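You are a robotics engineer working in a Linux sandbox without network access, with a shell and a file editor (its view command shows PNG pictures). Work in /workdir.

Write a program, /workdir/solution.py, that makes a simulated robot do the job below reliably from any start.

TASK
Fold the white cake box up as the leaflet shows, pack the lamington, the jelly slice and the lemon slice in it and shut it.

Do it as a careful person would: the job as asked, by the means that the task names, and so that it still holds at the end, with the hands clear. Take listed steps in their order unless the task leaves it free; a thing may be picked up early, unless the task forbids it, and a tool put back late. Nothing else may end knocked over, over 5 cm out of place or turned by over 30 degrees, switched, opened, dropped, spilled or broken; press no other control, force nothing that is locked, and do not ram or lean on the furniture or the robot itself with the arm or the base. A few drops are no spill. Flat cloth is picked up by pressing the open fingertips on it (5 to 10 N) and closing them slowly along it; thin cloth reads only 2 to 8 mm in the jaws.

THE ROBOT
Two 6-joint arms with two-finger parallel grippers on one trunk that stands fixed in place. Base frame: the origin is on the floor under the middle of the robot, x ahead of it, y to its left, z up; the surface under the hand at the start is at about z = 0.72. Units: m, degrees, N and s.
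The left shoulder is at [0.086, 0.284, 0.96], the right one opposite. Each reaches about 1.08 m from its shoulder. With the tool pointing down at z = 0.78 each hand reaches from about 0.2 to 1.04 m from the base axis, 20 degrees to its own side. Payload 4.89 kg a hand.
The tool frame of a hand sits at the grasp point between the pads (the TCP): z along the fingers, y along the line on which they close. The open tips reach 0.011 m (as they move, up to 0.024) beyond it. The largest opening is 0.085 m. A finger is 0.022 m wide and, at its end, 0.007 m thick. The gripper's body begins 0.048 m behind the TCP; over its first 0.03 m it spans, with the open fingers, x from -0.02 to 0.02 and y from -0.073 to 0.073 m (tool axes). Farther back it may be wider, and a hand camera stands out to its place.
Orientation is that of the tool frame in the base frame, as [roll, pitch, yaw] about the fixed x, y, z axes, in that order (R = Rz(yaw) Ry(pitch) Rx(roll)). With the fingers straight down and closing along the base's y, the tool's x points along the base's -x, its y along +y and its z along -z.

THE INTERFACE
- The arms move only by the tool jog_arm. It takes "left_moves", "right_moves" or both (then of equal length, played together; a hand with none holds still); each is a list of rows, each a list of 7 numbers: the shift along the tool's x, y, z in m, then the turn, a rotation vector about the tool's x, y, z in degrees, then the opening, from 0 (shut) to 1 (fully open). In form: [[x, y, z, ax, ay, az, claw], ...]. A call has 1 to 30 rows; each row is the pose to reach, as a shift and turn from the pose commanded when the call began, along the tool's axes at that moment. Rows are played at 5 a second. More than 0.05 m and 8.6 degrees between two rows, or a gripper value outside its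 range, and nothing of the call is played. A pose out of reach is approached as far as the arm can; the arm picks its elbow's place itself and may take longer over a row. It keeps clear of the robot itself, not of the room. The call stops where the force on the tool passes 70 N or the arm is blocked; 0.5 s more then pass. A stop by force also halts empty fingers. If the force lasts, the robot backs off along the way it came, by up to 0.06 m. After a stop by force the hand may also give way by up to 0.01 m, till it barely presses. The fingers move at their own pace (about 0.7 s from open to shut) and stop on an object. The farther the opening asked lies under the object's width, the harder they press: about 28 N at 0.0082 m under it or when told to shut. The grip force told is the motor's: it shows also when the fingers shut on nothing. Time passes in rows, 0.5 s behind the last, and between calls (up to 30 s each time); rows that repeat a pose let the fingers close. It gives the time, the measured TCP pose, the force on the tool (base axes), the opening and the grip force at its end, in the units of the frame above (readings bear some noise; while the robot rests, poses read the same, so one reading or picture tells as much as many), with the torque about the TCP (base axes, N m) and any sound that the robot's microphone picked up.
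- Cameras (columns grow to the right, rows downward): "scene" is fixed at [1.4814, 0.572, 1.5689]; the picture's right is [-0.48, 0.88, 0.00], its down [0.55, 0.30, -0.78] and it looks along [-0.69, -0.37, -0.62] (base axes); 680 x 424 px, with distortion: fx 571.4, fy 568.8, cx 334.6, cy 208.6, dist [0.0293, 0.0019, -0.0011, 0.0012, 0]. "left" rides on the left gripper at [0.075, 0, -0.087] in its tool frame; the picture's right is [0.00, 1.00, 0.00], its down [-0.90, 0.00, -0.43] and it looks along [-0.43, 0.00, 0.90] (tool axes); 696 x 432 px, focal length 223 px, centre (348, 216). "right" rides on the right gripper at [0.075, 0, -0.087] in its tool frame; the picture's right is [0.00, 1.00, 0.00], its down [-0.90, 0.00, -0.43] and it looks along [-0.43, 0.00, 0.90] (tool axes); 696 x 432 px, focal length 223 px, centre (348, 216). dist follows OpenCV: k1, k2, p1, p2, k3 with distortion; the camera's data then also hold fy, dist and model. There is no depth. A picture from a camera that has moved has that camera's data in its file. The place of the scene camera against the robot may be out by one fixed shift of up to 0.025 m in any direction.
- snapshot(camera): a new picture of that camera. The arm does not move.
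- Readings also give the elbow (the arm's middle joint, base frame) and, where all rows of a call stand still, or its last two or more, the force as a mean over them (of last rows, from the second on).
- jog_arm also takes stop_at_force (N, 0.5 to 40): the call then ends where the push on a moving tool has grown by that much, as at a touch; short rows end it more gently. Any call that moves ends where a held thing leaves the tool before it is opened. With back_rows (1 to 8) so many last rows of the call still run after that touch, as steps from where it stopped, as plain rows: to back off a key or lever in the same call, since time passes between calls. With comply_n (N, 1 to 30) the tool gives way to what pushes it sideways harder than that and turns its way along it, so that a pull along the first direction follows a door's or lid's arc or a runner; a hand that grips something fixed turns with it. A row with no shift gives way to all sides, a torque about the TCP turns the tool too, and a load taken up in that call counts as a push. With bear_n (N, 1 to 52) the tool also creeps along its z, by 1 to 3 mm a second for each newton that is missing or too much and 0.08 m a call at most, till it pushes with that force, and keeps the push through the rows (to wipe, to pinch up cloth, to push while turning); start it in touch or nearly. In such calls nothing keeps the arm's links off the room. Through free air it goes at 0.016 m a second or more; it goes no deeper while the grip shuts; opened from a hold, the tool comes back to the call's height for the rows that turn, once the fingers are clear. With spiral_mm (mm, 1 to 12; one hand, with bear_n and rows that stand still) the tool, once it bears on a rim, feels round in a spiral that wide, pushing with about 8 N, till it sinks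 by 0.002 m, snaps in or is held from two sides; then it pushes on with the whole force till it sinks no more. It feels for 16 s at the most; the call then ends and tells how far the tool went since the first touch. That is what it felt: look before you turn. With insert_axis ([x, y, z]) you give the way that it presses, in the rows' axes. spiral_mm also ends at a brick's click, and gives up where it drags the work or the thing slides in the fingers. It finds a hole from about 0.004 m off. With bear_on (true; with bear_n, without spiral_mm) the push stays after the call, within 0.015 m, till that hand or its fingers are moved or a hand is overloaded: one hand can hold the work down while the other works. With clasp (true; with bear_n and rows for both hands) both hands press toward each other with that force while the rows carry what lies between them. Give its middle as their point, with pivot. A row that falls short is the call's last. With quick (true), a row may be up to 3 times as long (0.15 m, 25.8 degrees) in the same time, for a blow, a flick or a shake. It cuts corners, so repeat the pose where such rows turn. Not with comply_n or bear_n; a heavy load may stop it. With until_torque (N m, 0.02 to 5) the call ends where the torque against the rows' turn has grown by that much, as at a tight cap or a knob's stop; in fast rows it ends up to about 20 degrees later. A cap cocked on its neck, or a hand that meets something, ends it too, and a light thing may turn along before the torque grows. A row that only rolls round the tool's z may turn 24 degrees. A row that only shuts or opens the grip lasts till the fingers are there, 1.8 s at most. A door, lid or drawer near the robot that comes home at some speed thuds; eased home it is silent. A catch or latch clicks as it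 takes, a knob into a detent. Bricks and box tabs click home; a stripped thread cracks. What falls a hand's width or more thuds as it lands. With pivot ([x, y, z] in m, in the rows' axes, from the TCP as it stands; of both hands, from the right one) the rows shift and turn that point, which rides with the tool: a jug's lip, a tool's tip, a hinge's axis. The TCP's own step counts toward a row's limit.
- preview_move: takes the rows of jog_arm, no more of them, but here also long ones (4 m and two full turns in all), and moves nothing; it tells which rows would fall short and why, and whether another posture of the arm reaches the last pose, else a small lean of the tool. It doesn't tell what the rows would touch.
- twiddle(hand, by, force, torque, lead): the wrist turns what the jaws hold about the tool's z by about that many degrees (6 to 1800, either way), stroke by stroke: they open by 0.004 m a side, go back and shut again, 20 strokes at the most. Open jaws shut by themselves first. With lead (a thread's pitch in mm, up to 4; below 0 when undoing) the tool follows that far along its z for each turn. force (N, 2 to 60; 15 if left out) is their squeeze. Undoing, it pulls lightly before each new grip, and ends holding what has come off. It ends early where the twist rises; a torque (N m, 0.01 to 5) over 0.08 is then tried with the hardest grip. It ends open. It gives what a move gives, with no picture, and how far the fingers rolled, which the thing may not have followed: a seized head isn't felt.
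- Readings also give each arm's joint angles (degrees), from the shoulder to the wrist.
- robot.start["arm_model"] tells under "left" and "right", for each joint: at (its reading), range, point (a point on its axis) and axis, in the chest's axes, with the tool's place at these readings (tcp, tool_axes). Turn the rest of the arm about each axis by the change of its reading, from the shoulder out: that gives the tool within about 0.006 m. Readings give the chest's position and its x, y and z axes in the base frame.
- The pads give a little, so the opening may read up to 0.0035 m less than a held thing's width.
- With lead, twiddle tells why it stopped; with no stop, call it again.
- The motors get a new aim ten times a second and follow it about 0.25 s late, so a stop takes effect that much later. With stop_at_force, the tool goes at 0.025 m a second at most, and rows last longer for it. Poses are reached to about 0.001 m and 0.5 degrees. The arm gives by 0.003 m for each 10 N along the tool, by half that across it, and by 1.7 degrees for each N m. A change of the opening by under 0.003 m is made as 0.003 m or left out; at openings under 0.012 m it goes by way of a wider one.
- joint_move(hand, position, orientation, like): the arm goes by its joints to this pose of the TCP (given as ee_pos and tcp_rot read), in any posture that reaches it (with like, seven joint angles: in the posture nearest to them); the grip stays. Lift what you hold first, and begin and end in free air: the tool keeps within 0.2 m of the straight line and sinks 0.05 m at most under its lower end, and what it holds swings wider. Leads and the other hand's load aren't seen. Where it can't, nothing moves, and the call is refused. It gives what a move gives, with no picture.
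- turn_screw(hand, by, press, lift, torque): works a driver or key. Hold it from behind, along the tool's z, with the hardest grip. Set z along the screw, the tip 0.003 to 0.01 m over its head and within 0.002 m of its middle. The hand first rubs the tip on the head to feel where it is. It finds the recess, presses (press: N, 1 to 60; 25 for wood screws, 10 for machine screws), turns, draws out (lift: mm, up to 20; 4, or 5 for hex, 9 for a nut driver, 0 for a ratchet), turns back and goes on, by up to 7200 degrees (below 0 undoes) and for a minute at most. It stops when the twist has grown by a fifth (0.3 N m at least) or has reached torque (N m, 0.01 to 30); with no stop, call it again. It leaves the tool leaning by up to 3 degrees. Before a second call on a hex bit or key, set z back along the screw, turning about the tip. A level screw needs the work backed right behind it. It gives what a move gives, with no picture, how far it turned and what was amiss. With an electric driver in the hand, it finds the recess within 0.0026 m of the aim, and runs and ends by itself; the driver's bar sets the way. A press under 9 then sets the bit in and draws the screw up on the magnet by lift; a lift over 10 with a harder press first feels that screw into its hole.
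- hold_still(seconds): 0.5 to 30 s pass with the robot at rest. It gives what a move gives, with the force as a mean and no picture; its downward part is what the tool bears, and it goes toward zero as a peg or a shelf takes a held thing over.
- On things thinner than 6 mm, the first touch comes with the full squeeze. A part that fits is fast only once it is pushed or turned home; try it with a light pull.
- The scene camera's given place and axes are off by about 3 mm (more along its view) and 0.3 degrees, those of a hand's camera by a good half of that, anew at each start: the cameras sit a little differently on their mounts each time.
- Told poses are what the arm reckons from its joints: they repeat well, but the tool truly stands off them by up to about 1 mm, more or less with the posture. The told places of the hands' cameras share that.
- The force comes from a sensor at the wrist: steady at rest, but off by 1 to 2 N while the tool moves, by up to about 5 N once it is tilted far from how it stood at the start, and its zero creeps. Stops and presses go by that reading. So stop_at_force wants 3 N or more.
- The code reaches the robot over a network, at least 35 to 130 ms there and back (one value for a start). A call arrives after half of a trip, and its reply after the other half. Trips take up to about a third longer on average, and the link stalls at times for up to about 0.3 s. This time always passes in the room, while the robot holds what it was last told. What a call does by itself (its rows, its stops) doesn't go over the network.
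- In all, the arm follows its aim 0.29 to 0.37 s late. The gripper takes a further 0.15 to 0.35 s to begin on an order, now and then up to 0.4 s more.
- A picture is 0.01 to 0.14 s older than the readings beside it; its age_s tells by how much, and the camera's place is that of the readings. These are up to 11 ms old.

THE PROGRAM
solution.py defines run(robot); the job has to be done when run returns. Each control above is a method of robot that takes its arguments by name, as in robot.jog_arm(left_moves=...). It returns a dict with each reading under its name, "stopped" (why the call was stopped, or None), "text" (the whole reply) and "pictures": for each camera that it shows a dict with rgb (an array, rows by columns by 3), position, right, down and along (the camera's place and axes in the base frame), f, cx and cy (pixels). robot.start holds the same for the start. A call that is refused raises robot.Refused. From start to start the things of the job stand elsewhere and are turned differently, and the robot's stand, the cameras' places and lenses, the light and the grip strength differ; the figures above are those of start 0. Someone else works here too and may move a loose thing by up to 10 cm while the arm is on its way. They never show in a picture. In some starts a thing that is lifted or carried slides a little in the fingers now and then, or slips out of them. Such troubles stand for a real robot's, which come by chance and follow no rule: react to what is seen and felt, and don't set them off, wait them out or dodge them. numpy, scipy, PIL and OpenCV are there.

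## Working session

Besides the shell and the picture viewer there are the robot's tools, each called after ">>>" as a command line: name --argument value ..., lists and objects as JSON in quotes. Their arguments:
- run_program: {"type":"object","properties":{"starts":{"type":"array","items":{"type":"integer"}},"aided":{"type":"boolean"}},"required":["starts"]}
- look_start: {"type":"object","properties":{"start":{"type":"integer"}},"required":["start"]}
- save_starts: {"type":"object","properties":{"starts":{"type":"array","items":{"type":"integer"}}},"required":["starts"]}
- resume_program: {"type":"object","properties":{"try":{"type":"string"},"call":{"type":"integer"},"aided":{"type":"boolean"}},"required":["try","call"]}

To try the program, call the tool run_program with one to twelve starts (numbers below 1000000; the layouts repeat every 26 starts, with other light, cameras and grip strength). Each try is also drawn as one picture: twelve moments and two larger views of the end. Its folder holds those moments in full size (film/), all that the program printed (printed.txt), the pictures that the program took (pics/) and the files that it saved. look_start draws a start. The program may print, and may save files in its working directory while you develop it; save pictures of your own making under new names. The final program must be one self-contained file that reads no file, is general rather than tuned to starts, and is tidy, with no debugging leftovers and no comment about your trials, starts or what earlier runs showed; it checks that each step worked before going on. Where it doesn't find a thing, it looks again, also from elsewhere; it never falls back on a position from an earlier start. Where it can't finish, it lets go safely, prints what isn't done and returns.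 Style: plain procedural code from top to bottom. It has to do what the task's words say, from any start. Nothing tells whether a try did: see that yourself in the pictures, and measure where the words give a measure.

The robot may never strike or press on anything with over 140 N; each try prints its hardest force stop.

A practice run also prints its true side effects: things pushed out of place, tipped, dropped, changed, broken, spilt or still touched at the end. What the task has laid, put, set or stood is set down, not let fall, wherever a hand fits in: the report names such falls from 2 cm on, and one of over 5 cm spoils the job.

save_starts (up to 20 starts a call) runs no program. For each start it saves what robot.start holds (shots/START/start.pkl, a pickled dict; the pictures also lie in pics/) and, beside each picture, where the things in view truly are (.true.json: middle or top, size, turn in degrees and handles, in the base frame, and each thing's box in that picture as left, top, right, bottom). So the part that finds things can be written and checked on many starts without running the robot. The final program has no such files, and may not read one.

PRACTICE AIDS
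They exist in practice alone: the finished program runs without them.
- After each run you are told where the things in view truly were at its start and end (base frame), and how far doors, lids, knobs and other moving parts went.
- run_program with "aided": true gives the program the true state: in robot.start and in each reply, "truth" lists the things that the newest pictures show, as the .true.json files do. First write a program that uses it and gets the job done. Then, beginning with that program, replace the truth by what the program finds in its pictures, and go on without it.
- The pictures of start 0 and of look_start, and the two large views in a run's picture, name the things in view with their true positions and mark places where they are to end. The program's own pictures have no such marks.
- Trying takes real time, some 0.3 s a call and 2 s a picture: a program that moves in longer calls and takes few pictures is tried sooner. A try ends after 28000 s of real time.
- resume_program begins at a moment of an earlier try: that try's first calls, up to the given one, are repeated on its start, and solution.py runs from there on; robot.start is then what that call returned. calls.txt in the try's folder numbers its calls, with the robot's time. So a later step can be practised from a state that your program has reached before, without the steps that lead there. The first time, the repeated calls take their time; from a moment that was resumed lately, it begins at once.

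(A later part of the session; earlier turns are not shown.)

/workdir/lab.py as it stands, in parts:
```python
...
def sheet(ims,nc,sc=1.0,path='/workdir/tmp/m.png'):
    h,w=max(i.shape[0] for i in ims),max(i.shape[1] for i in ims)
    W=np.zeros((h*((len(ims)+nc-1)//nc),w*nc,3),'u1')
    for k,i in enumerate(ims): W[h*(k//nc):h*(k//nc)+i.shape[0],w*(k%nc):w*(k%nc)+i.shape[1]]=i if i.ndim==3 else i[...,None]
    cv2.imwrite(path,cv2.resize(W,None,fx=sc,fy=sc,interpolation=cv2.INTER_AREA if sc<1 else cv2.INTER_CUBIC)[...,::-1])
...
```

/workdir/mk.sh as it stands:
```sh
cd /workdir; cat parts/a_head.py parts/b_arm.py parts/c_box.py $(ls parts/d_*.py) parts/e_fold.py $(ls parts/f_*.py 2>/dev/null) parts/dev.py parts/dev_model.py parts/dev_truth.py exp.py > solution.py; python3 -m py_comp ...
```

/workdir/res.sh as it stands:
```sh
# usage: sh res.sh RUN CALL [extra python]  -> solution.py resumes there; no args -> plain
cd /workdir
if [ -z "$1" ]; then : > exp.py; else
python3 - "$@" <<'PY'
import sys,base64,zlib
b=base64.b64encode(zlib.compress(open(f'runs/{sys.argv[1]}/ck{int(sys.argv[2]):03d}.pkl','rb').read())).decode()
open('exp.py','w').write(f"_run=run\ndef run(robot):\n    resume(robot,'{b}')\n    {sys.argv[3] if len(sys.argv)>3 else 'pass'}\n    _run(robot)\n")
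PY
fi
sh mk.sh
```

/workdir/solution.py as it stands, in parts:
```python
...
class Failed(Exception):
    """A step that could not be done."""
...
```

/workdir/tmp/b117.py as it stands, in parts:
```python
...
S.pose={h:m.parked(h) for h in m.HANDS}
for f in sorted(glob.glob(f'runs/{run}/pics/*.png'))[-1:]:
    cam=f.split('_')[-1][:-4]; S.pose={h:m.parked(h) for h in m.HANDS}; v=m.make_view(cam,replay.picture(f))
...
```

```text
truly, parts that move: white cake box right side turns from 90 (shut) to 0 (open) degrees: -0 at the start, -0 to 146.3 on the way, 89.4 at the end; white cake box right front ear turns from 90 (shut) to 0 (open) degrees: -0 at the start, -27.8 to 151.6 on the way, 89.6 at the end; white cake box right back ear turns from 90 (shut) to 0 (open) degrees: 0 at the start, -27.8 to 160.3 on the way, 89.5 at the end; white cake box front wall turns from 90 (shut) to 0 (open) degrees: -0 at the start, -0 to 90.2 on the way, 89.5 at the end; white cake box back wall turns from 90 (shut) to 0 (open) degrees: -0 at the start, -0.2 to 89 on the way, 87.6 at the end; white cake box wall top turns from 90 (shut) to 0 (open) degrees: -0 at the start, -0 to 143.3 on the way, 91.3 at the end; white cake box inner wall turns from 90 (shut) to 0 (open) degrees: -0 at the start, -0 to 108.6 on the way, 89.2 at the end; white cake box right lid wing turns from 90 (shut) to 0 (open) degrees: 0 at the start, 0 to 158.3 on the way, 91.9 at the end
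The box is folded, packed and shut.

start 142: the program ran to its end; ended at 1048 s after 451 calls; force stops 0; side effects: none; picture: runs/058_start142/film.png
truly, at the start (base frame, m): white cake box middle [0.63, 0.122, 0.721], turned 98.0 degrees; lamington middle [0.985, 0.206, 0.743], turned 166.0 degrees; white cake box inside top [0.628, 0.122, 0.723], turned 98.0 degrees; jelly slice middle [0.962, 0.135, 0.742], turned 159.0 degrees; lemon slice middle [0.939, 0.064, 0.742], turned 164.0 degrees; cake box leaflet middle [0.579, -0.179, 0.853], turned -174.0 degrees; white cake box left back ear middle [0.534, -0.001, 0.721], turned to 0.0 degrees (shut 90.0, open 0.0); white cake box left side middle [0.645, 0.015, 0.721], turned to -0.0 degrees (shut 90.0, open 0.0); white cake box left lid wing middle [0.421, -0.006, 0.721], turned to 0.0 degrees (shut 90.0, open 0.0); white cake box back wall middle [0.517, 0.106, 0.721], turned to -0.0 degrees (shut 90.0, open 0.0); white cake box lid middle [0.411, 0.091, 0.721], turned to 0.0 degrees (shut 90.0, open 0.0); white cake box right side middle [0.614, 0.229, 0.721], turned to -0.0 degrees (shut 90.0, open 0.0); white cake box left front ear middle [0.756, 0.032, 0.721], turned to -0.0 degrees (shut 90.0, open 0.0); white cake box right front ear middle [0.726, 0.245, 0.721], turned to -0.0 degrees (shut 90.0, open 0.0); white cake box right back ear middle [0.503, 0.213, 0.721], turned to 0.0 degrees (shut 90.0, open 0.0); white cake box lid flap middle [0.308, 0.076, 0.721], turned to 0.0 degrees (shut 90.0, open 0.0)
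truly, at the end (base frame, m): white cake box middle [0.55, 0.041, 0.721], turned 97.0 degrees; lamington middle [0.574, 0.075, 0.736], turned 97.0 degrees; white cake box inside top [0.548, 0.04, 0.723], turned 97.0 degrees; jelly slice middle [0.51, 0.068, 0.735], turned -173.0 degrees; lemon slice middle [0.518, 0.007, 0.735], turned 7.0 degrees; cake box leaflet middle [0.579, -0.179, 0.853], turned -174.0 degrees; white cake box right side middle [0.54, 0.122, 0.748], turned to 89.7 degrees (shut 90.0, open 0.0); white cake box right lid wing middle [0.537, 0.116, 0.752], turned to 91.9 degrees (shut 90.0, open 0.0); white cake box lid middle [0.543, 0.04, 0.773], turned to 93.6 degrees (shut 90.0, open 0.0); white cake box wall top middle [0.633, 0.051, 0.775], turned to 86.9 degrees (shut 90.0, open 0.0); white cake box left side middle [0.56, -0.041, 0.748], turned to 89.6 degrees (shut 90.0, open 0.0); white cake box left lid wing middle [0.555, -0.036, 0.752], turned to 91.3 degrees (shut 90.0, open 0.0); white cake box inner wall middle [0.63, 0.05, 0.749], turned to 93.6 degrees (shut 90.0, open 0.0); white cake box front wall middle [0.636, 0.051, 0.748], turned to 89.5 degrees (shut 90.0, open 0.0); white cake box back wall middle [0.463, 0.03, 0.748], turned to 87.7 degrees (shut 90.0, open 0.0); dusting cloth middle [0.822, -0.462, 0.773], its own corners [[0.719, -0.355, 0.774], [0.713, -0.559, 0.773], [0.919, -0.566, 0.773], [0.925, -0.361, 0.774]], 100% lying open
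truly, parts that move: white cake box left back ear turns from 90 (shut) to 0 (open) degrees: 0 at the start, -23 to 159.6 on the way, 89.5 at the end; white cake box left side turns from 90 (shut) to 0 (open) degrees: -0 at the start, -0 to 144.6 on the way, 89.6 at the end; white cake box left lid wing turns from 90 (shut) to 0 (open) degrees: 0 at the start, 0 to 158.1 on the way, 91.3 at the end; white cake box back wall turns from 90 (shut) to 0 (open) degrees: -0 at the start, -0.1 to 87.7 on the way, 87.7 at the end; white cake box lid turns from 90 (shut) to 0 (open) degrees: 0 at the start, -0.6 to 93.7 on the way, 93.6 at the end; white cake box right side turns from 90 (shut) to 0 (open) degrees: -0 at the start, -0 to 145.6 on the way, 89.7 at the end; white cake box left front ear turns from 90 (shut) to 0 (open) degrees: -0 at the start, -23 to 152 on the way, 89.6 at the end; white cake box right front ear turns from 90 (shut) to 0 (open) degrees: -0 at the start, -25.8 to 151.7 on the way, 89.6 at the end
The box is folded, packed and shut.

start 143: the program ran to its end; ended at 932 s after 420 calls; force stops 0; side effects: none; picture: runs/058_start143/film.png
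truly, at the start (base frame, m): white cake box middle [0.807, -0.226, 0.721], turned 134.0 degrees; lamington middle [0.941, 0.088, 0.743], turned 26.0 degrees; white cake box inside top [0.806, -0.227, 0.723], turned 134.0 degrees; jelly slice middle [0.913, 0.157, 0.742], turned 19.0 degrees; lemon slice middle [0.885, 0.227, 0.742], turned 24.0 degrees; white cake box right lid wing middle [0.577, -0.312, 0.721], turned to 0.0 degrees (shut 90.0, open 0.0); white cake box right back ear middle [0.651, -0.227, 0.721], turned to 0.0 degrees (shut 90.0, open 0.0); white cake box lid middle [0.648, -0.38, 0.721], turned to 0.0 degrees (shut 90.0, open 0.0); white cake box back wall middle [0.725, -0.305, 0.721], turned to -0.0 degrees (shut 90.0, open 0.0); white cake box right side middle [0.732, -0.148, 0.721], turned to -0.0 degrees (shut 90.0, open 0.0); white cake box lid flap middle [0.574, -0.452, 0.721], turned to 0.0 degrees (shut 90.0, open 0.0); white cake box left lid wing middle [0.713, -0.452, 0.721], turned to 0.0 degrees (shut 90.0, open 0.0); white cake box left back ear middle [0.801, -0.382, 0.721], turned to 0.0 degrees (shut 90.0, open 0.0); white cake box right front ear middle [0.813, -0.07, 0.721], turned to -0.0 degrees (shut 90.0, open 0.0); white cake box left side middle [0.882, -0.304, 0.721], turned to -0.0 degrees (shut 90.0, open 0.0); white cake box front wall middle [0.888, -0.147, 0.721], turned to -0.0 degrees (shut 90.0, open 0.0)
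truly, at the end (base frame, m): white cake box middle [0.678, -0.04, 0.721], turned -165.0 degrees; lamington middle [0.647, -0.019, 0.736], turned -165.0 degrees; white cake box inside top [0.678, -0.042, 0.723], turned -165.0 degrees; jelly slice middle [0.661, -0.083, 0.735], turned 105.0 degrees; lemon slice middle [0.72, -0.068, 0.735], turned 105.0 degrees; white cake box right back ear middle [0.648, -0.134, 0.748], turned to 89.5 degrees (shut 90.0, open 0.0); white cake box right lid wing middle [0.605, -0.063, 0.754], turned to 92.5 degrees (shut 90.0, open 0.0); white cake box back wall middle [0.7, -0.125, 0.748], turned to 87.6 degrees (shut 90.0, open 0.0); white cake box right side middle [0.599, -0.061, 0.748], turned to 89.3 degrees (shut 90.0, open 0.0); white cake box wall top middle [0.657, 0.04, 0.775], turned to 85.2 degrees (shut 90.0, open 0.0); white cake box lid middle [0.68, -0.047, 0.775], turned to 92.2 degrees (shut 90.0, open 0.0); white cake box front wall middle [0.656, 0.044, 0.748], turned to 89.5 degrees (shut 90.0, open 0.0); white cake box inner wall middle [0.657, 0.037, 0.749], turned to 95.3 degrees (shut 90.0, open 0.0)
truly, parts that move: white cake box right lid wing turns from 90 (shut) to 0 (open) degrees: 0 at the start, 0 to 159.2 on the way, 92.5 at the end; white cake box right back ear turns from 90 (shut) to 0 (open) degrees: 0 at the start, -22.4 to 158.9 on the way, 89.5 at the end; white cake box lid turns from 90 (shut) to 0 (open) degrees: 0 at the start, -0.4 to 92.2 on the way, 92.2 at the end; white cake box back wall turns from 90 (shut) to 0 (open) degrees: -0 at the start, -0.1 to 89.3 on the way, 87.6 at the end; white cake box right side turns from 90 (shut) to 0 (open) degrees: -0 at the start, -0 to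 144.3 on the way, 89.3 at the end; white cake box lid flap turns from 90 (shut) to 0 (open) degrees: 0 at the start, 0 to 119.9 on the way, 86.3 at the end; white cake box left lid wing turns from 90 (shut) to 0 (open) degrees: 0 at the start, 0 to 159.4 on the way, 92.5 at the end; white cake box left back ear turns from 90 (shut) to 0 (open) degrees: 0 at the start, -23.5 to 159.1 on the way, 89.5 at the end
The box is folded, packed and shut.

start 144: the program ran to its end; ended at 974 s after 438 calls; force stops 0; side effects: none; picture: runs/058_start144/film.png
truly, at the start (base frame, m): white cake box middle [0.68, 0.043, 0.721], turned 77.0 degrees; lamington middle [1.008, 0.167, 0.743], turned 166.0 degrees; white cake box inside top [0.678, 0.044, 0.723], turned 77.0 degrees; jelly slice middle [0.985, 0.095, 0.742], turned 159.0 degrees; lemon slice middle [0.962, 0.024, 0.742], turned 164.0 degrees; cake box leaflet middle [0.623, -0.246, 0.853], turned 180.0 degrees; white cake box right back ear middle [0.594, 0.174, 0.721], turned to 0.0 degrees (shut 90.0, open 0.0); white cake box left side middle [0.655, -0.062, 0.721], turned to -0.0 degrees (shut 90.0, open 0.0); white cake box right side middle [0.704, 0.149, 0.721], turned to -0.0 degrees (shut 90.0, open 0.0); white cake box right lid wing middle [0.482, 0.189, 0.721], turned to 0.0 degrees (shut 90.0, open 0.0); white cake box left front ear middle [0.765, -0.087, 0.721], turned to -0.0 degrees (shut 90.0, open 0.0); white cake box left back ear middle [0.546, -0.037, 0.721], turned to 0.0 degrees (shut 90.0, open 0.0); white cake box back wall middle [0.569, 0.069, 0.721], turned to -0.0 degrees (shut 90.0, open 0.0); white cake box right front ear middle [0.813, 0.123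, 0.721], turned to -0.0 degrees (shut 90.0, open 0.0); white cake box lid middle [0.464, 0.093, 0.721], turned to 0.0 degrees (shut 90.0, open 0.0); white cake box front wall middle [0.79, 0.018, 0.721], turned to -0.0 degrees (shut 90.0, open 0.0)
truly, at the end (base frame, m): white cake box middle [0.551, 0.001, 0.721], turned -13.0 degrees; white cake box inside top [0.552, 0.003, 0.723], turned -13.0 degrees; cake box leaflet middle [0.623, -0.247, 0.853], turned 180.0 degrees; white cake box wall top middle [0.532, -0.08, 0.774], turned to 91.9 degrees (shut 90.0, open 0.0); white cake box front wall middle [0.532, -0.083, 0.748], turned to 89.5 degrees (shut 90.0, open 0.0); white cake box back wall middle [0.571, 0.087, 0.748], turned to 87.8 degrees (shut 90.0, open 0.0); white cake box inner wall middle [0.533, -0.077, 0.748], turned to 88.6 degrees (shut 90.0, open 0.0); white cake box lid flap middle [0.534, -0.072, 0.749], turned to 85.2 degrees (shut 90.0, open 0.0); white cake box lid middle [0.553, 0.008, 0.773], turned to 93.3 degrees (shut 90.0, open 0.0); white cake box left lid wing middle [0.478, 0.022, 0.752], turned to 92.3 degrees (shut 90.0, open 0.0); white cake box left side middle [0.472, 0.02, 0.748], turned to 89.5 degrees (shut 90.0, open 0.0); white cake box right lid wing middle [0.626, -0.012, 0.752], turned to 93.1 degrees (shut 90.0, open 0.0); white cake box right side middle [0.631, -0.017, 0.748], turned to 89.5 degrees (shut 90.0, open 0.0); dusting cloth middle [0.822, -0.512, 0.773], its own corners [[0.719, -0.405, 0.774], [0.713, -0.609, 0.773], [0.919, -0.616, 0.773], [0.925, -0.411, 0.774]], 100% lying open
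truly, parts that move: white cake box right back ear turns from 90 (shut) to 0 (open) degrees: 0 at the start, -26.8 to 158.8 on the way, 89.5 at the end; white cake box left side turns from 90 (shut) to 0 (open) degrees: -0 at the start, -0 to 145.3 on the way, 89.5 at the end; white cake box right side turns from 90 (shut) to 0 (open) degrees: -0 at the start, -0 to 145.9 on the way, 89.5 at the end; white cake box right lid wing turns from 90 (shut) to 0 (open) degrees: 0 at the start, 0 to 160.2 on the way, 93.1 at the end; white cake box left front ear turns from 90 (shut) to 0 (open) degrees: -0 at the start, -25.2 to 154.8 on the way, 89.6 at the end; white cake box left back ear turns from 90 (shut) to 0 (open) degrees: 0 at the start, -25.1 to 160.5 on the way, 89.5 at the end; white cake box back wall turns from 90 (shut) to 0 (open) degrees: -0 at the start, -0.1 to 88.4 on the way, 87.8 at the end; white cake box right front ear turns from 90 (shut) to 0 (open) degrees: -0 at the start, -26.8 to 151 on the way, 89.6 at the end
The box is folded, packed and shut.

start 145: the program ran to its end; ended at 989 s after 424 calls; force stops 0; side effects: none; picture: runs/058_start145/film.png
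truly, at the start (base frame, m): white cake box middle [0.834, -0.195, 0.721], turned 155.0 degrees; lamington middle [0.736, 0.073, 0.743], turned -52.0 degrees; white cake box inside top [0.833, -0.197, 0.723], turned 155.0 degrees; jelly slice middle [0.798, 0.115, 0.742], turned -59.0 degrees; lemon slice middle [0.86, 0.157, 0.742], turned -54.0 degrees; small serving board middle [0.798, 0.115, 0.725], turned -56.0 degrees; white cake box right back ear middle [0.688, -0.251, 0.721], turned to 0.0 degrees (shut 90.0, open 0.0); white cake box right lid wing middle [0.65, -0.357, 0.721], turned to 0.0 degrees (shut 90.0, open 0.0); white cake box right side middle [0.736, -0.149, 0.721], turned to -0.0 degrees (shut 90.0, open 0.0); white cake box back wall middle [0.785, -0.298, 0.721], turned to -0.0 degrees (shut 90.0, open 0.0); white cake box lid middle [0.739, -0.395, 0.721], turned to 0.0 degrees (shut 90.0, open 0.0); white cake box right front ear middle [0.784, -0.047, 0.721], turned to -0.0 degrees (shut 90.0, open 0.0); white cake box lid flap middle [0.695, -0.489, 0.721], turned to 0.0 degrees (shut 90.0, open 0.0); white cake box left lid wing middle [0.826, -0.44, 0.721], turned to 0.0 degrees (shut 90.0, open 0.0)
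truly, at the end (base frame, m): white cake box middle [0.616, -0.041, 0.721], turned -160.0 degrees; lamington middle [0.629, -0.073, 0.736], turned 20.0 degrees; white cake box inside top [0.617, -0.042, 0.723], turned -160.0 degrees; jelly slice middle [0.636, 0.0, 0.735], turned -70.0 degrees; lemon slice middle [0.578, -0.021, 0.735], turned -70.0 degrees; white cake box right back ear middle [0.596, -0.137, 0.748], turned to 89.5 degrees (shut 90.0, open 0.0); white cake box back wall middle [0.646, -0.123, 0.748], turned to 87.6 degrees (shut 90.0, open 0.0); white cake box right lid wing middle [0.545, -0.071, 0.753], turned to 89.7 degrees (shut 90.0, open 0.0); white cake box right side middle [0.54, -0.069, 0.748], turned to 89.4 degrees (shut 90.0, open 0.0); white cake box lid middle [0.619, -0.048, 0.774], turned to 92.9 degrees (shut 90.0, open 0.0); white cake box wall top middle [0.588, 0.038, 0.775], turned to 85.4 degrees (shut 90.0, open 0.0); white cake box front wall middle [0.587, 0.041, 0.748], turned to 89.5 degrees (shut 90.0, open 0.0); white cake box inner wall middle [0.589, 0.035, 0.749], turned to 95.1 degrees (shut 90.0, open 0.0); white cake box lid flap middle [0.59, 0.03, 0.751], turned to 85.5 degrees (shut 90.0, open 0.0)
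truly, parts that move: white cake box right back ear turns from 90 (shut) to 0 (open) degrees: 0 at the start, -21.4 to 157.6 on the way, 89.5 at the end; white cake box right lid wing turns from 90 (shut) to 0 (open) degrees: 0 at the start, 0 to 155 on the way, 89.7 at the end; white cake box right side turns from 90 (shut) to 0 (open) degrees: -0 at the start, -0 to 143.9 on the way, 89.4 at the end; white cake box back wall turns from 90 (shut) to 0 (open) degrees: -0 at the start, -0.5 to 87.9 on the way, 87.6 at the end; white cake box lid turns from 90 (shut) to 0 (open) degrees: 0 at the start, -0.3 to 93 on the way, 92.9 at the end; white cake box right front ear turns from 90 (shut) to 0 (open) degrees: -0 at the start, -21.4 to 150.2 on the way, 89.6 at the end; white cake box lid flap turns from 90 (shut) to 0 (open) degrees: 0 at the start, 0 to 117.4 on the way, 85.5 at the end; white cake box left lid wing turns from 90 (shut) to 0 (open) degrees: 0 at the start, 0 to 156.5 on the way, 90.5 at the end
The box is folded, packed and shut.

start 146: the program ran to its end; ended at 925 s after 421 calls; force stops 0; side effects: none; picture: runs/058_start146/film.png
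truly, at the start (base frame, m): white cake box middle [0.671, 0.044, 0.721], turned 60.0 degrees; lamington middle [0.856, 0.181, 0.743], turned -84.0 degrees; white cake box inside top [0.669, 0.044, 0.723], turned 60.0 degrees; jelly slice middle [0.93, 0.184, 0.742], turned -91.0 degrees; lemon slice middle [1.005, 0.186, 0.742], turned -86.0 degrees; white cake box right lid wing middle [0.526, 0.241, 0.721], turned to 0.0 degrees (shut 90.0, open 0.0); cake box leaflet middle [0.631, -0.282, 0.853], turned 177.0 degrees; white cake box right back ear middle [0.628, 0.194, 0.721], turned to 0.0 degrees (shut 90.0, open 0.0); white cake box left side middle [0.616, -0.05, 0.721], turned to -0.0 degrees (shut 90.0, open 0.0); white cake box lid middle [0.48, 0.155, 0.721], turned to 0.0 degrees (shut 90.0, open 0.0); white cake box left back ear middle [0.519, 0.007, 0.721], turned to 0.0 degrees (shut 90.0, open 0.0); white cake box lid flap middle [0.391, 0.207, 0.721], turned to 0.0 degrees (shut 90.0, open 0.0); white cake box back wall middle [0.573, 0.101, 0.721], turned to -0.0 degrees (shut 90.0, open 0.0); white cake box left front ear middle [0.713, -0.106, 0.721], turned to -0.0 degrees (shut 90.0, open 0.0); white cake box right side middle [0.725, 0.137, 0.721], turned to -0.0 degrees (shut 90.0, open 0.0); white cake box left lid wing middle [0.428, 0.073, 0.721], turned to 0.0 degrees (shut 90.0, open 0.0)
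truly, at the end (base frame, m): white cake box middle [0.62, -0.001, 0.721], turned 75.0 degrees; lamington middle [0.625, 0.031, 0.736], turned 165.0 degrees; jelly slice middle [0.578, -0.023, 0.735], turned -105.0 degrees; lemon slice middle [0.639, -0.037, 0.735], turned 75.0 degrees; cake box leaflet middle [0.631, -0.282, 0.853], turned 177.0 degrees; white cake box left side middle [0.598, -0.08, 0.748], turned to 89.5 degrees (shut 90.0, open 0.0); white cake box right back ear middle [0.553, 0.071, 0.748], turned to 89.5 degrees (shut 90.0, open 0.0); white cake box left lid wing middle [0.596, -0.074, 0.752], turned to 92.1 degrees (shut 90.0, open 0.0); white cake box right lid wing middle [0.636, 0.073, 0.752], turned to 92.5 degrees (shut 90.0, open 0.0); white cake box right side middle [0.641, 0.078, 0.748], turned to 89.5 degrees (shut 90.0, open 0.0); white cake box left back ear middle [0.525, -0.03, 0.748], turned to 89.5 degrees (shut 90.0, open 0.0); white cake box back wall middle [0.535, 0.022, 0.748], turned to 87.7 degrees (shut 90.0, open 0.0); white cake box lid middle [0.613, 0.001, 0.773], turned to 93.4 degrees (shut 90.0, open 0.0); white cake box wall top middle [0.7, -0.023, 0.775], turned to 90.4 degrees (shut 90.0, open 0.0)
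truly, parts that move: white cake box right lid wing turns from 90 (shut) to 0 (open) degrees: 0 at the start, 0 to 159.5 on the way, 92.5 at the end; white cake box right back ear turns from 90 (shut) to 0 (open) degrees: 0 at the start, -24.1 to 158.4 on the way, 89.5 at the end; white cake box left side turns from 90 (shut) to 0 (open) degrees: -0 at the start, -0 to 145.6 on the way, 89.5 at the end; white cake box lid turns from 90 (shut) to 0 (open) degrees: 0 at the start, -0.7 to 93.4 on the way, 93.4 at the end; white cake box left back ear turns from 90 (shut) to 0 (open) degrees: 0 at the start, -25.9 to 159.7 on the way, 89.5 at the end; white cake box lid flap turns from 90 (shut) to 0 (open) degrees: 0 at the start, 0 to 116.8 on the way, 85 at the end; white cake box back wall turns from 90 (shut) to 0 (open) degrees: -0 at the start, -0.1 to 87.7 on the way, 87.7 at the end; white cake box left front ear turns from 90 (shut) to 0 (open) degrees: -0 at the start, -26 to 154.8 on the way, 89.6 at the end
The box is folded, packed and shut.

start 159: the program ran to its end; ended at 1066 s after 462 calls; force stops 0; side effects: none; picture: runs/058_start159/film.png
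truly, at the start (base frame, m): white cake box middle [0.667, 0.008, 0.721], turned 47.0 degrees; lamington middle [1.04, -0.093, 0.743], turned 11.0 degrees; white cake box inside top [0.666, 0.009, 0.723], turned 47.0 degrees; jelly slice middle [1.031, -0.019, 0.742], turned 4.0 degrees; lemon slice middle [1.023, 0.056, 0.742], turned 9.0 degrees; cake box leaflet middle [0.616, -0.332, 0.853], turned 179.0 degrees; white cake box left front ear middle [0.675, -0.148, 0.721], turned to -0.0 degrees (shut 90.0, open 0.0); white cake box right lid wing middle [0.57, 0.232, 0.721], turned to 0.0 degrees (shut 90.0, open 0.0); white cake box inner wall middle [0.793, -0.11, 0.721], turned to -0.0 degrees (shut 90.0, open 0.0); white cake box right back ear middle [0.658, 0.163, 0.721], turned to 0.0 degrees (shut 90.0, open 0.0); white cake box wall top middle [0.771, -0.09, 0.721], turned to -0.0 degrees (shut 90.0, open 0.0); white cake box front wall middle [0.749, -0.07, 0.721], turned to -0.0 degrees (shut 90.0, open 0.0); white cake box left side middle [0.593, -0.071, 0.721], turned to -0.0 degrees (shut 90.0, open 0.0); white cake box lid middle [0.505, 0.159, 0.721], turned to 0.0 degrees (shut 90.0, open 0.0); white cake box lid flap middle [0.43, 0.229, 0.721], turned to 0.0 degrees (shut 90.0, open 0.0); white cake box right side middle [0.741, 0.087, 0.721], turned to -0.0 degrees (shut 90.0, open 0.0)
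truly, at the end (base frame, m): white cake box middle [0.549, 0.001, 0.721], turned -107.0 degrees; lamington middle [0.53, 0.034, 0.736], turned -14.0 degrees; white cake box inside top [0.551, 0.0, 0.723], turned -107.0 degrees; jelly slice middle [0.516, -0.029, 0.735], turned -106.0 degrees; lemon slice middle [0.572, -0.039, 0.735], turned -107.0 degrees; cake box leaflet middle [0.616, -0.332, 0.853], turned 179.0 degrees; white cake box right lid wing middle [0.531, -0.073, 0.754], turned to 92.5 degrees (shut 90.0, open 0.0); white cake box right side middle [0.526, -0.077, 0.748], turned to 89.8 degrees (shut 90.0, open 0.0); white cake box left side middle [0.573, 0.079, 0.748], turned to 89.3 degrees (shut 90.0, open 0.0); white cake box left lid wing middle [0.575, 0.073, 0.754], turned to 91.5 degrees (shut 90.0, open 0.0); white cake box right back ear middle [0.614, -0.073, 0.748], turned to 89.5 degrees (shut 90.0, open 0.0); white cake box wall top middle [0.469, 0.025, 0.775], turned to 85.4 degrees (shut 90.0, open 0.0); white cake box front wall middle [0.466, 0.026, 0.748], turned to 89.5 degrees (shut 90.0, open 0.0); white cake box lid middle [0.556, -0.001, 0.774], turned to 92.6 degrees (shut 90.0, open 0.0); white cake box inner wall middle [0.472, 0.024, 0.749], turned to 95.0 degrees (shut 90.0, open 0.0); white cake box back wall middle [0.633, -0.025, 0.748], turned to 87.6 degrees (shut 90.0, open 0.0)
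truly, parts that move: white cake box left front ear turns from 90 (shut) to 0 (open) degrees: -0 at the start, -27.9 to 150.9 on the way, 89.6 at the end; white cake box right lid wing turns from 90 (shut) to 0 (open) degrees: 0 at the start, 0 to 159.2 on the way, 92.5 at the end; white cake box inner wall turns from 90 (shut) to 0 (open) degrees: -0 at the start, -0 to 107.8 on the way, 95 at the end; white cake box right back ear turns from 90 (shut) to 0 (open) degrees: 0 at the start, -22.1 to 159.6 on the way, 89.5 at the end; white cake box wall top turns from 90 (shut) to 0 (open) degrees: -0 at the start, -0.1 to 145.7 on the way, 85.4 at the end; white cake box front wall turns from 90 (shut) to 0 (open) degrees: -0 at the start, -0 to 90.5 on the way, 89.5 at the end; white cake box left side turns from 90 (shut) to 0 (open) degrees: -0 at the start, -0 to 146.5 on the way, 89.3 at the end; white cake box lid turns from 90 (shut) to 0 (open) degrees: 0 at the start, -0.9 to 92.6 on the way, 92.6 at the end
The box is folded, packed and shut.
```

```bash
cd /workdir
ls runs/058_start135/film | head -20; ls runs/058_start135/pics | tail -20
```

```text
00_0s.png
01_51s.png
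02_73s.png
03_109s.png
04_155s.png
05_226s.png
06_290s.png
07_384s.png
08_537s.png
09_706s.png
10_783s.png
11_903s.png
402_right.json
402_right.png
434_left.json
434_left.png
435_right.json
435_right.png
436_left.json
436_left.png
437_right.json
437_right.png
443_right.json
443_right.png
447_left.json
447_left.png
448_right.json
448_right.png
453_left.json
453_left.png
466_left.json
466_left.png
```

View /workdir/runs/058_start139/film.png

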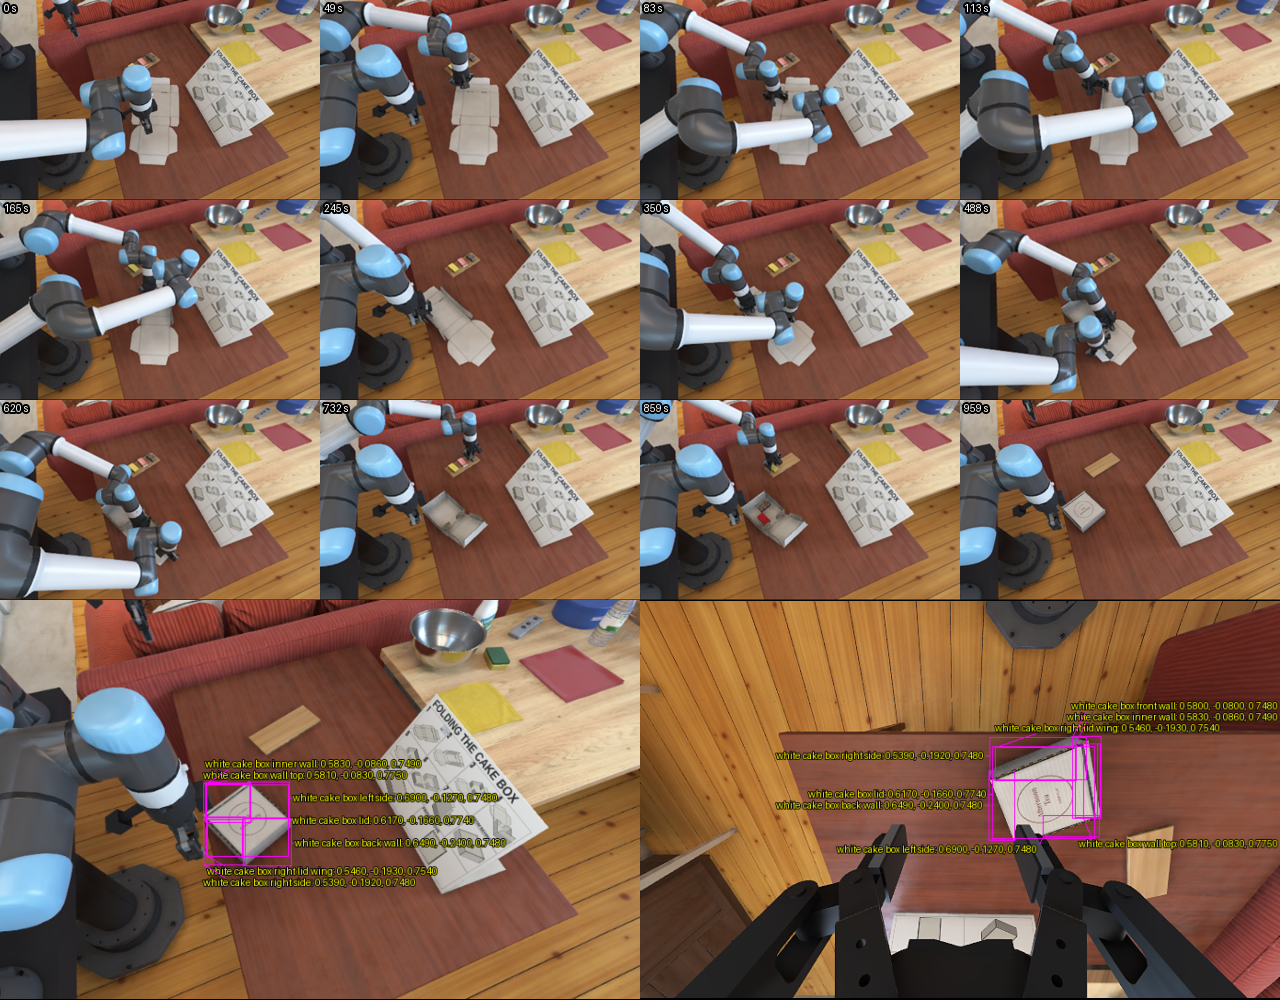

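```bash
cd /workdir && python3 - <<'EOF'
import glob,cv2,numpy as np,lab,json
ims=[]
for d in sorted(glob.glob('runs/058_*')):
    fs=sorted(glob.glob(d+'/pics/*.png')); best=None
    # the last picture in which red jelly shows
    for f in fs[::-1]:
        if 'scene' in f: continue
        im=cv2.imread(f)[...,::-1].astype('f4'); r,g,b=im.transpose(2,0,1)
        red=(r>2.2*g)&(r>70)&(b>0.85*g); yel=(g>1.45*b)&(r<1.22*g)&(g>90)
        red=cv2.erode(red.astype('u1'),np.ones((5,5))); yel=cv2.erode(yel.astype('u1'),np.ones((5,5)))
        if red.sum()>300 and yel.sum()>300: best=f; ys,xs=np.nonzero(yel); break
    im=cv2.imread(best)[...,::-1]; c=int(np.clip(np.median(xs),216,480)); im=np.ascontiguousarray(im[:,c-216:c+216])
    cv2.putText(im,best[9:].replace('/pics',''),(5,22),0,0.7,(0,255,0),2); ims.append(im)
lab.sheet(ims,4,0.7)
EOF
```

```text
(no output)
```

View /workdir/tmp/m.png

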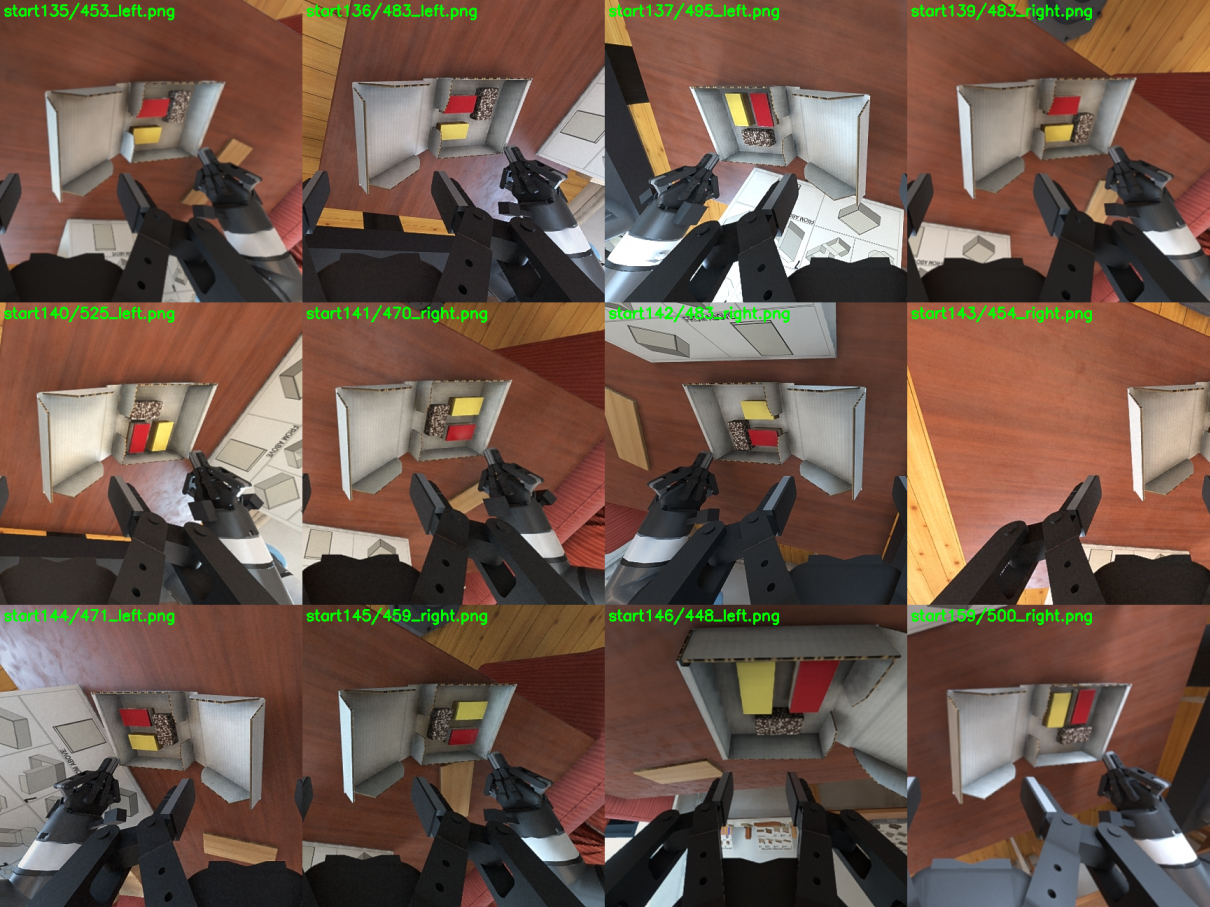

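```bash
cd /workdir && ls runs/058_start140/pics/*.png | tail -24 | xargs -n1 basename | tr '\n' ' '; python3 - <<'EOF'
import glob,cv2,numpy as np,lab
fs=sorted(glob.glob('runs/058_start140/pics/*.png'))[-20:-8]
ims=[]
for f in fs:
    im=np.ascontiguousarray(cv2.resize(cv2.imread(f),(696,432))[...,::-1]); cv2.putText(im,f.split('/')[-1],(5,25),0,0.9,(0,255,0),2); ims.append(im)
lab.sheet(ims,4,0.45)
EOF
```

```text
386_right.png 411_left.png 412_right.png 413_left.png 414_right.png 420_right.png 422_left.png 423_scene.png 426_right.png 464_left.png 467_right.png 469_right.png 471_right.png 473_scene.png 475_right.png 507_left.png 508_right.png 509_left.png 510_right.png 516_right.png 519_left.png 520_right.png 525_left.png 538_right.png 
```

View /workdir/tmp/m.png

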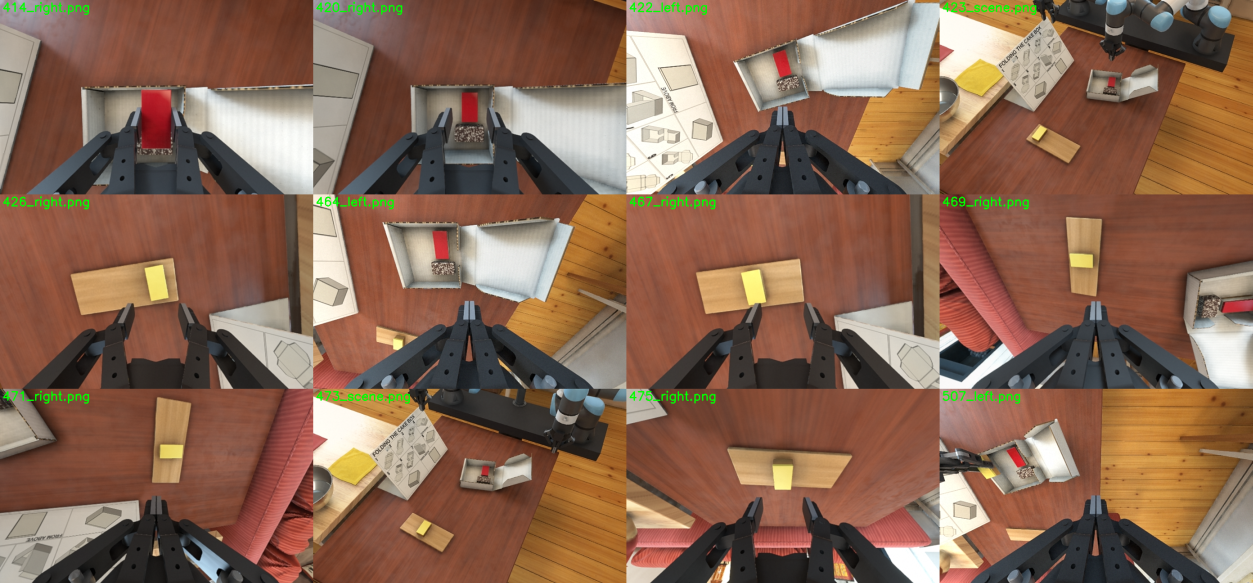

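```bash
cd /workdir && ls runs/057_start133/ck* | tail -5 | tr '\n' ' '; cat tmp/inject.py | head -20; grep -n "CHECKPOINT cakes" runs/057_start133/log.txt
```

```text
runs/057_start133/ck259.pkl runs/057_start133/ck280.pkl runs/057_start133/ck311.pkl runs/057_start133/ck346.pkl runs/057_start133/ck399.pkl # dev: injected troubles
_rng=None; _armed={}
_checkpoint=checkpoint
def checkpoint(name):
    global _rng
    _checkpoint(name)
    if _rng is None:
        _rng=np.random.default_rng(int(abs(S.box[0])*10))
        _armed['steps']=set(_rng.choice([n for n in STEPS if n!='cakes'],3,replace=False)); _armed['cake']=list(_rng.permutation(['moved','slip','box']))
        note('INJECT plan',_armed)
    def shift(): return np.r_[_rng.uniform(50,100)*heading(_rng.uniform(0,360))[:2],_rng.uniform(-20,20)]
    if name in _armed['steps']:
        _armed['steps'].discard(name); d=shift(); S.box=S.box+d; note('INJECT box',d)
    if name=='cakes' and _armed['cake'] and len(S.packed)==3-len(_armed['cake']):
        kind=_armed['cake'].pop(0); cake=[n for n in CAKES if n not in S.packed][0]; d=shift(); note('INJECT',kind,cake,d)
        if kind=='moved': S.blocks[cake]=(S.blocks[cake][0]+d,S.blocks[cake][1]); note_obstacles()
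        if kind=='box': _armed['box']=d
        if kind=='slip': _armed['slip']=1
_carry=carry
def carry(hand,goal,lean):
119:692 CHECKPOINT cakes 280
129:747 CHECKPOINT cakes 311
139:805 CHECKPOINT cakes 346
```

```bash
cd /workdir && sh res.sh 057_start133 280 && cat >> exp.py <<'EOF'
_allow=allowing_for; _carry=carry; _n={'a':0,'c':0}
def allowing_for(slip,hand,drop):
    _n['a']+=1
    if _n['a'] in (1,4): raise Failed('INJECTED off')
    return _allow(slip,hand,drop)
def carry(hand,goal,lean):
    if _n['a']==4 and not _n['c']:
        _n['c']=1; raise Failed('INJECTED barred')
    return _carry(hand,goal,lean)
EOF
sh mk.sh; tail -12 solution.py | cut -c1-100
```

```text
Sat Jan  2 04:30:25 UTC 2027
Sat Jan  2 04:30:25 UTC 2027
    resume(robot,'eJytWXt81FQWLn1CKQULAkLRERBRYZx2+lQgAZSotQVFC1ZrO52mZIaZyTjJUFpBilgeGgvSuCooCiioq1
    pass
    _run(robot)
_allow=allowing_for; _carry=carry; _n={'a':0,'c':0}
def allowing_for(slip,hand,drop):
    _n['a']+=1
    if _n['a'] in (1,4): raise Failed('INJECTED off')
    return _allow(slip,hand,drop)
def carry(hand,goal,lean):
    if _n['a']==4 and not _n['c']:
        _n['c']=1; raise Failed('INJECTED barred')
    return _carry(hand,goal,lean)
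```

>>> resume_program --try "057_start133" --call 280 --aided true

```text
start 133: the program ran to its end; ended at 1123 s after 255 calls; force stops 0; side effects: none; picture: runs/059_start133/film.png
truly, at the start (base frame, m): white cake box middle [0.667, 0.008, 0.721], turned 47.0 degrees; lamington middle [1.04, -0.093, 0.743], turned 11.0 degrees; white cake box inside top [0.666, 0.009, 0.723], turned 47.0 degrees; jelly slice middle [1.031, -0.019, 0.742], turned 4.0 degrees; lemon slice middle [1.023, 0.056, 0.742], turned 9.0 degrees; cake box leaflet middle [0.616, -0.332, 0.853], turned 179.0 degrees; white cake box right lid wing middle [0.57, 0.232, 0.721], turned to 0.0 degrees (shut 90.0, open 0.0); white cake box lid middle [0.505, 0.159, 0.721], turned to 0.0 degrees (shut 90.0, open 0.0); white cake box right back ear middle [0.658, 0.163, 0.721], turned to 0.0 degrees (shut 90.0, open 0.0); white cake box back wall middle [0.584, 0.085, 0.721], turned to -0.0 degrees (shut 90.0, open 0.0); white cake box lid flap middle [0.43, 0.229, 0.721], turned to 0.0 degrees (shut 90.0, open 0.0); white cake box left lid wing middle [0.436, 0.09, 0.721], turned to 0.0 degrees (shut 90.0, open 0.0); white cake box left back ear middle [0.511, 0.006, 0.721], turned to 0.0 degrees (shut 90.0, open 0.0); white cake box left front ear middle [0.675, -0.148, 0.721], turned to -0.0 degrees (shut 90.0, open 0.0); white cake box right side middle [0.741, 0.087, 0.721], turned to -0.0 degrees (shut 90.0, open 0.0); white cake box left side middle [0.593, -0.071, 0.721], turned to -0.0 degrees (shut 90.0, open 0.0)
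truly, at the end (base frame, m): white cake box middle [0.55, -0.001, 0.721], turned -29.0 degrees; white cake box inside top [0.551, 0.001, 0.723], turned -29.0 degrees; cake box leaflet middle [0.616, -0.332, 0.853], turned 179.0 degrees; white cake box wall top middle [0.51, -0.074, 0.774], turned to 92.8 degrees (shut 90.0, open 0.0); white cake box front wall middle [0.508, -0.077, 0.748], turned to 89.5 degrees (shut 90.0, open 0.0); white cake box inner wall middle [0.512, -0.071, 0.748], turned to 87.5 degrees (shut 90.0, open 0.0); white cake box lid flap middle [0.514, -0.067, 0.751], turned to 85.8 degrees (shut 90.0, open 0.0); white cake box back wall middle [0.593, 0.076, 0.748], turned to 87.7 degrees (shut 90.0, open 0.0); white cake box left lid wing middle [0.486, 0.039, 0.753], turned to 92.8 degrees (shut 90.0, open 0.0); white cake box left side middle [0.479, 0.039, 0.748], turned to 89.6 degrees (shut 90.0, open 0.0); white cake box lid middle [0.554, 0.005, 0.774], turned to 92.9 degrees (shut 90.0, open 0.0); white cake box right side middle [0.622, -0.04, 0.748], turned to 89.6 degrees (shut 90.0, open 0.0); white cake box right lid wing middle [0.619, -0.035, 0.753], turned to 90.4 degrees (shut 90.0, open 0.0)
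truly, parts that move: white cake box right lid wing turns from 90 (shut) to 0 (open) degrees: 0 at the start, 0 to 156.2 on the way, 90.4 at the end; white cake box lid turns from 90 (shut) to 0 (open) degrees: 0 at the start, -0.9 to 93 on the way, 92.9 at the end; white cake box right back ear turns from 90 (shut) to 0 (open) degrees: 0 at the start, -22.9 to 159.3 on the way, 89.5 at the end; white cake box back wall turns from 90 (shut) to 0 (open) degrees: -0 at the start, -0.1 to 87.7 on the way, 87.7 at the end; white cake box lid flap turns from 90 (shut) to 0 (open) degrees: 0 at the start, 0 to 119.7 on the way, 85.8 at the end; white cake box left lid wing turns from 90 (shut) to 0 (open) degrees: 0 at the start, 0 to 160.2 on the way, 92.8 at the end; white cake box left back ear turns from 90 (shut) to 0 (open) degrees: 0 at the start, -26.8 to 156.8 on the way, 89.5 at the end; white cake box left front ear turns from 90 (shut) to 0 (open) degrees: -0 at the start, -26.9 to 151.4 on the way, 89.6 at the end
lamington: INJECTED off
lemon slice: INJECTED off
INJECTED barred
The box is folded, packed and shut.
```

```bash
cd /workdir && awk '/CHECKPOINT lid/{f=1} !f' runs/059_start133/log.txt | grep -v "grip \|CHECKPOINT" | cut -c1-190
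```

```text
692 lamington -8 right slot [  26.  -31. -720.] lean 42 skew -10
700   see#63 lamington [1038.   -93.5   10.5] base 10 score 1.00 err [2.  0.5 0.5] z [0.73, 0.756] tilt 0
746   see#65 lr   0.87/279 err(1.4,-1.1,-0.3) 
746   slip#67 -2.0 score 2.06 true -1.5 tilt 1
!! lamington: INJECTED off
778   set down None [-1.3 -1.6  2.4] 0.0
792   see#68 l   0.92/194 err(0.8,-0.9,-0.1) 
796   see#70 lamington [1038.5  -95.6    1.5] base 10 score 1.00 err [ 0.5  1.6 -0.5] z [0.73, 0.756] tilt 0
796 lamington -8 right slot [  -2.  -31. -720.] lean -48 skew -10
805   see#71 lamington [1038.5  -94.6    0.5] base 10 score 1.00 err [0.5 0.6 0.5] z [0.73, 0.756] tilt 0
   >> ['stopped in row 3 (right hand): the held thing left the tool; the commanded pose is now the measured one']
   >> ['stopped in row 3 (right hand): the held thing left the tool; the commanded pose is now the measured one']
862   see#73 lr   0.87/216 err(1.1,-1.5,-0.3) 
862   slip#75 3.0 score 1.73 true 3.7 tilt 0
874   set down None [-2.5 -1.5  1.6] 0.0
878   see#76 lamington [527.7  38.9  55.5] base 3.0 score 0.14 err [ 12.3  -7.9 -24.5] z [0.723, 0.749] tilt 0
883   see#78 lamington [539.7  30.4  30.5] base 3.0 score 1.00 err [0.3 0.6 0.5] z [0.723, 0.749] tilt 0
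883 jelly slice -8 right slot [  29.   34. -720.] lean 48 skew 0
889   see#79 jelly slice [1029.5  -19.     3.5] base 10 score 1.00 err [1.5 0.  0.5] z [0.73, 0.755] tilt 0
   >> ['stopped in row 3 (right hand): the held thing left the tool; the commanded pose is now the measured one']
941   see#81 lr   0.90/271 err(0.5,-1.2,-0.1) 
941   slip#83 -3.0 score 1.00 true -2.4 tilt 0
953   set down None [-2.2 -3.   0.2] 0.0
957   see#84 jelly slice [540.6 -35.8 -59.5] base 3.0 score 1.00 err [ 0.4 -0.2  0.5] z [0.723, 0.748] tilt 0
957 lemon slice -8 left slot [ -33.   34. -720.] lean 30 skew -40
964   see#85 lemon slice [1022.5   55.     8.5] base 10 score 1.00 err [-0.5  1.   0.5] z [0.73, 0.753] tilt 0
1011   see#87 lr   0.86/337 err(0.6,0.8,0.2) 
1011   slip#89 0.0 score 2.61 true 0.5 tilt 0
!! lemon slice: INJECTED off
!! INJECTED barred
1034   set down None [-0.8  1.6  1. ] 0.0
1047   see#90 l   0.91/192 err(1.1,-1.5,-0.1) 
1050   see#92 lemon slice [597.6  -4.4 -58.5] base 3.0 score 1.00 err [ 0.4  0.4 -0.5] z [0.723, 0.746] tilt 0
```

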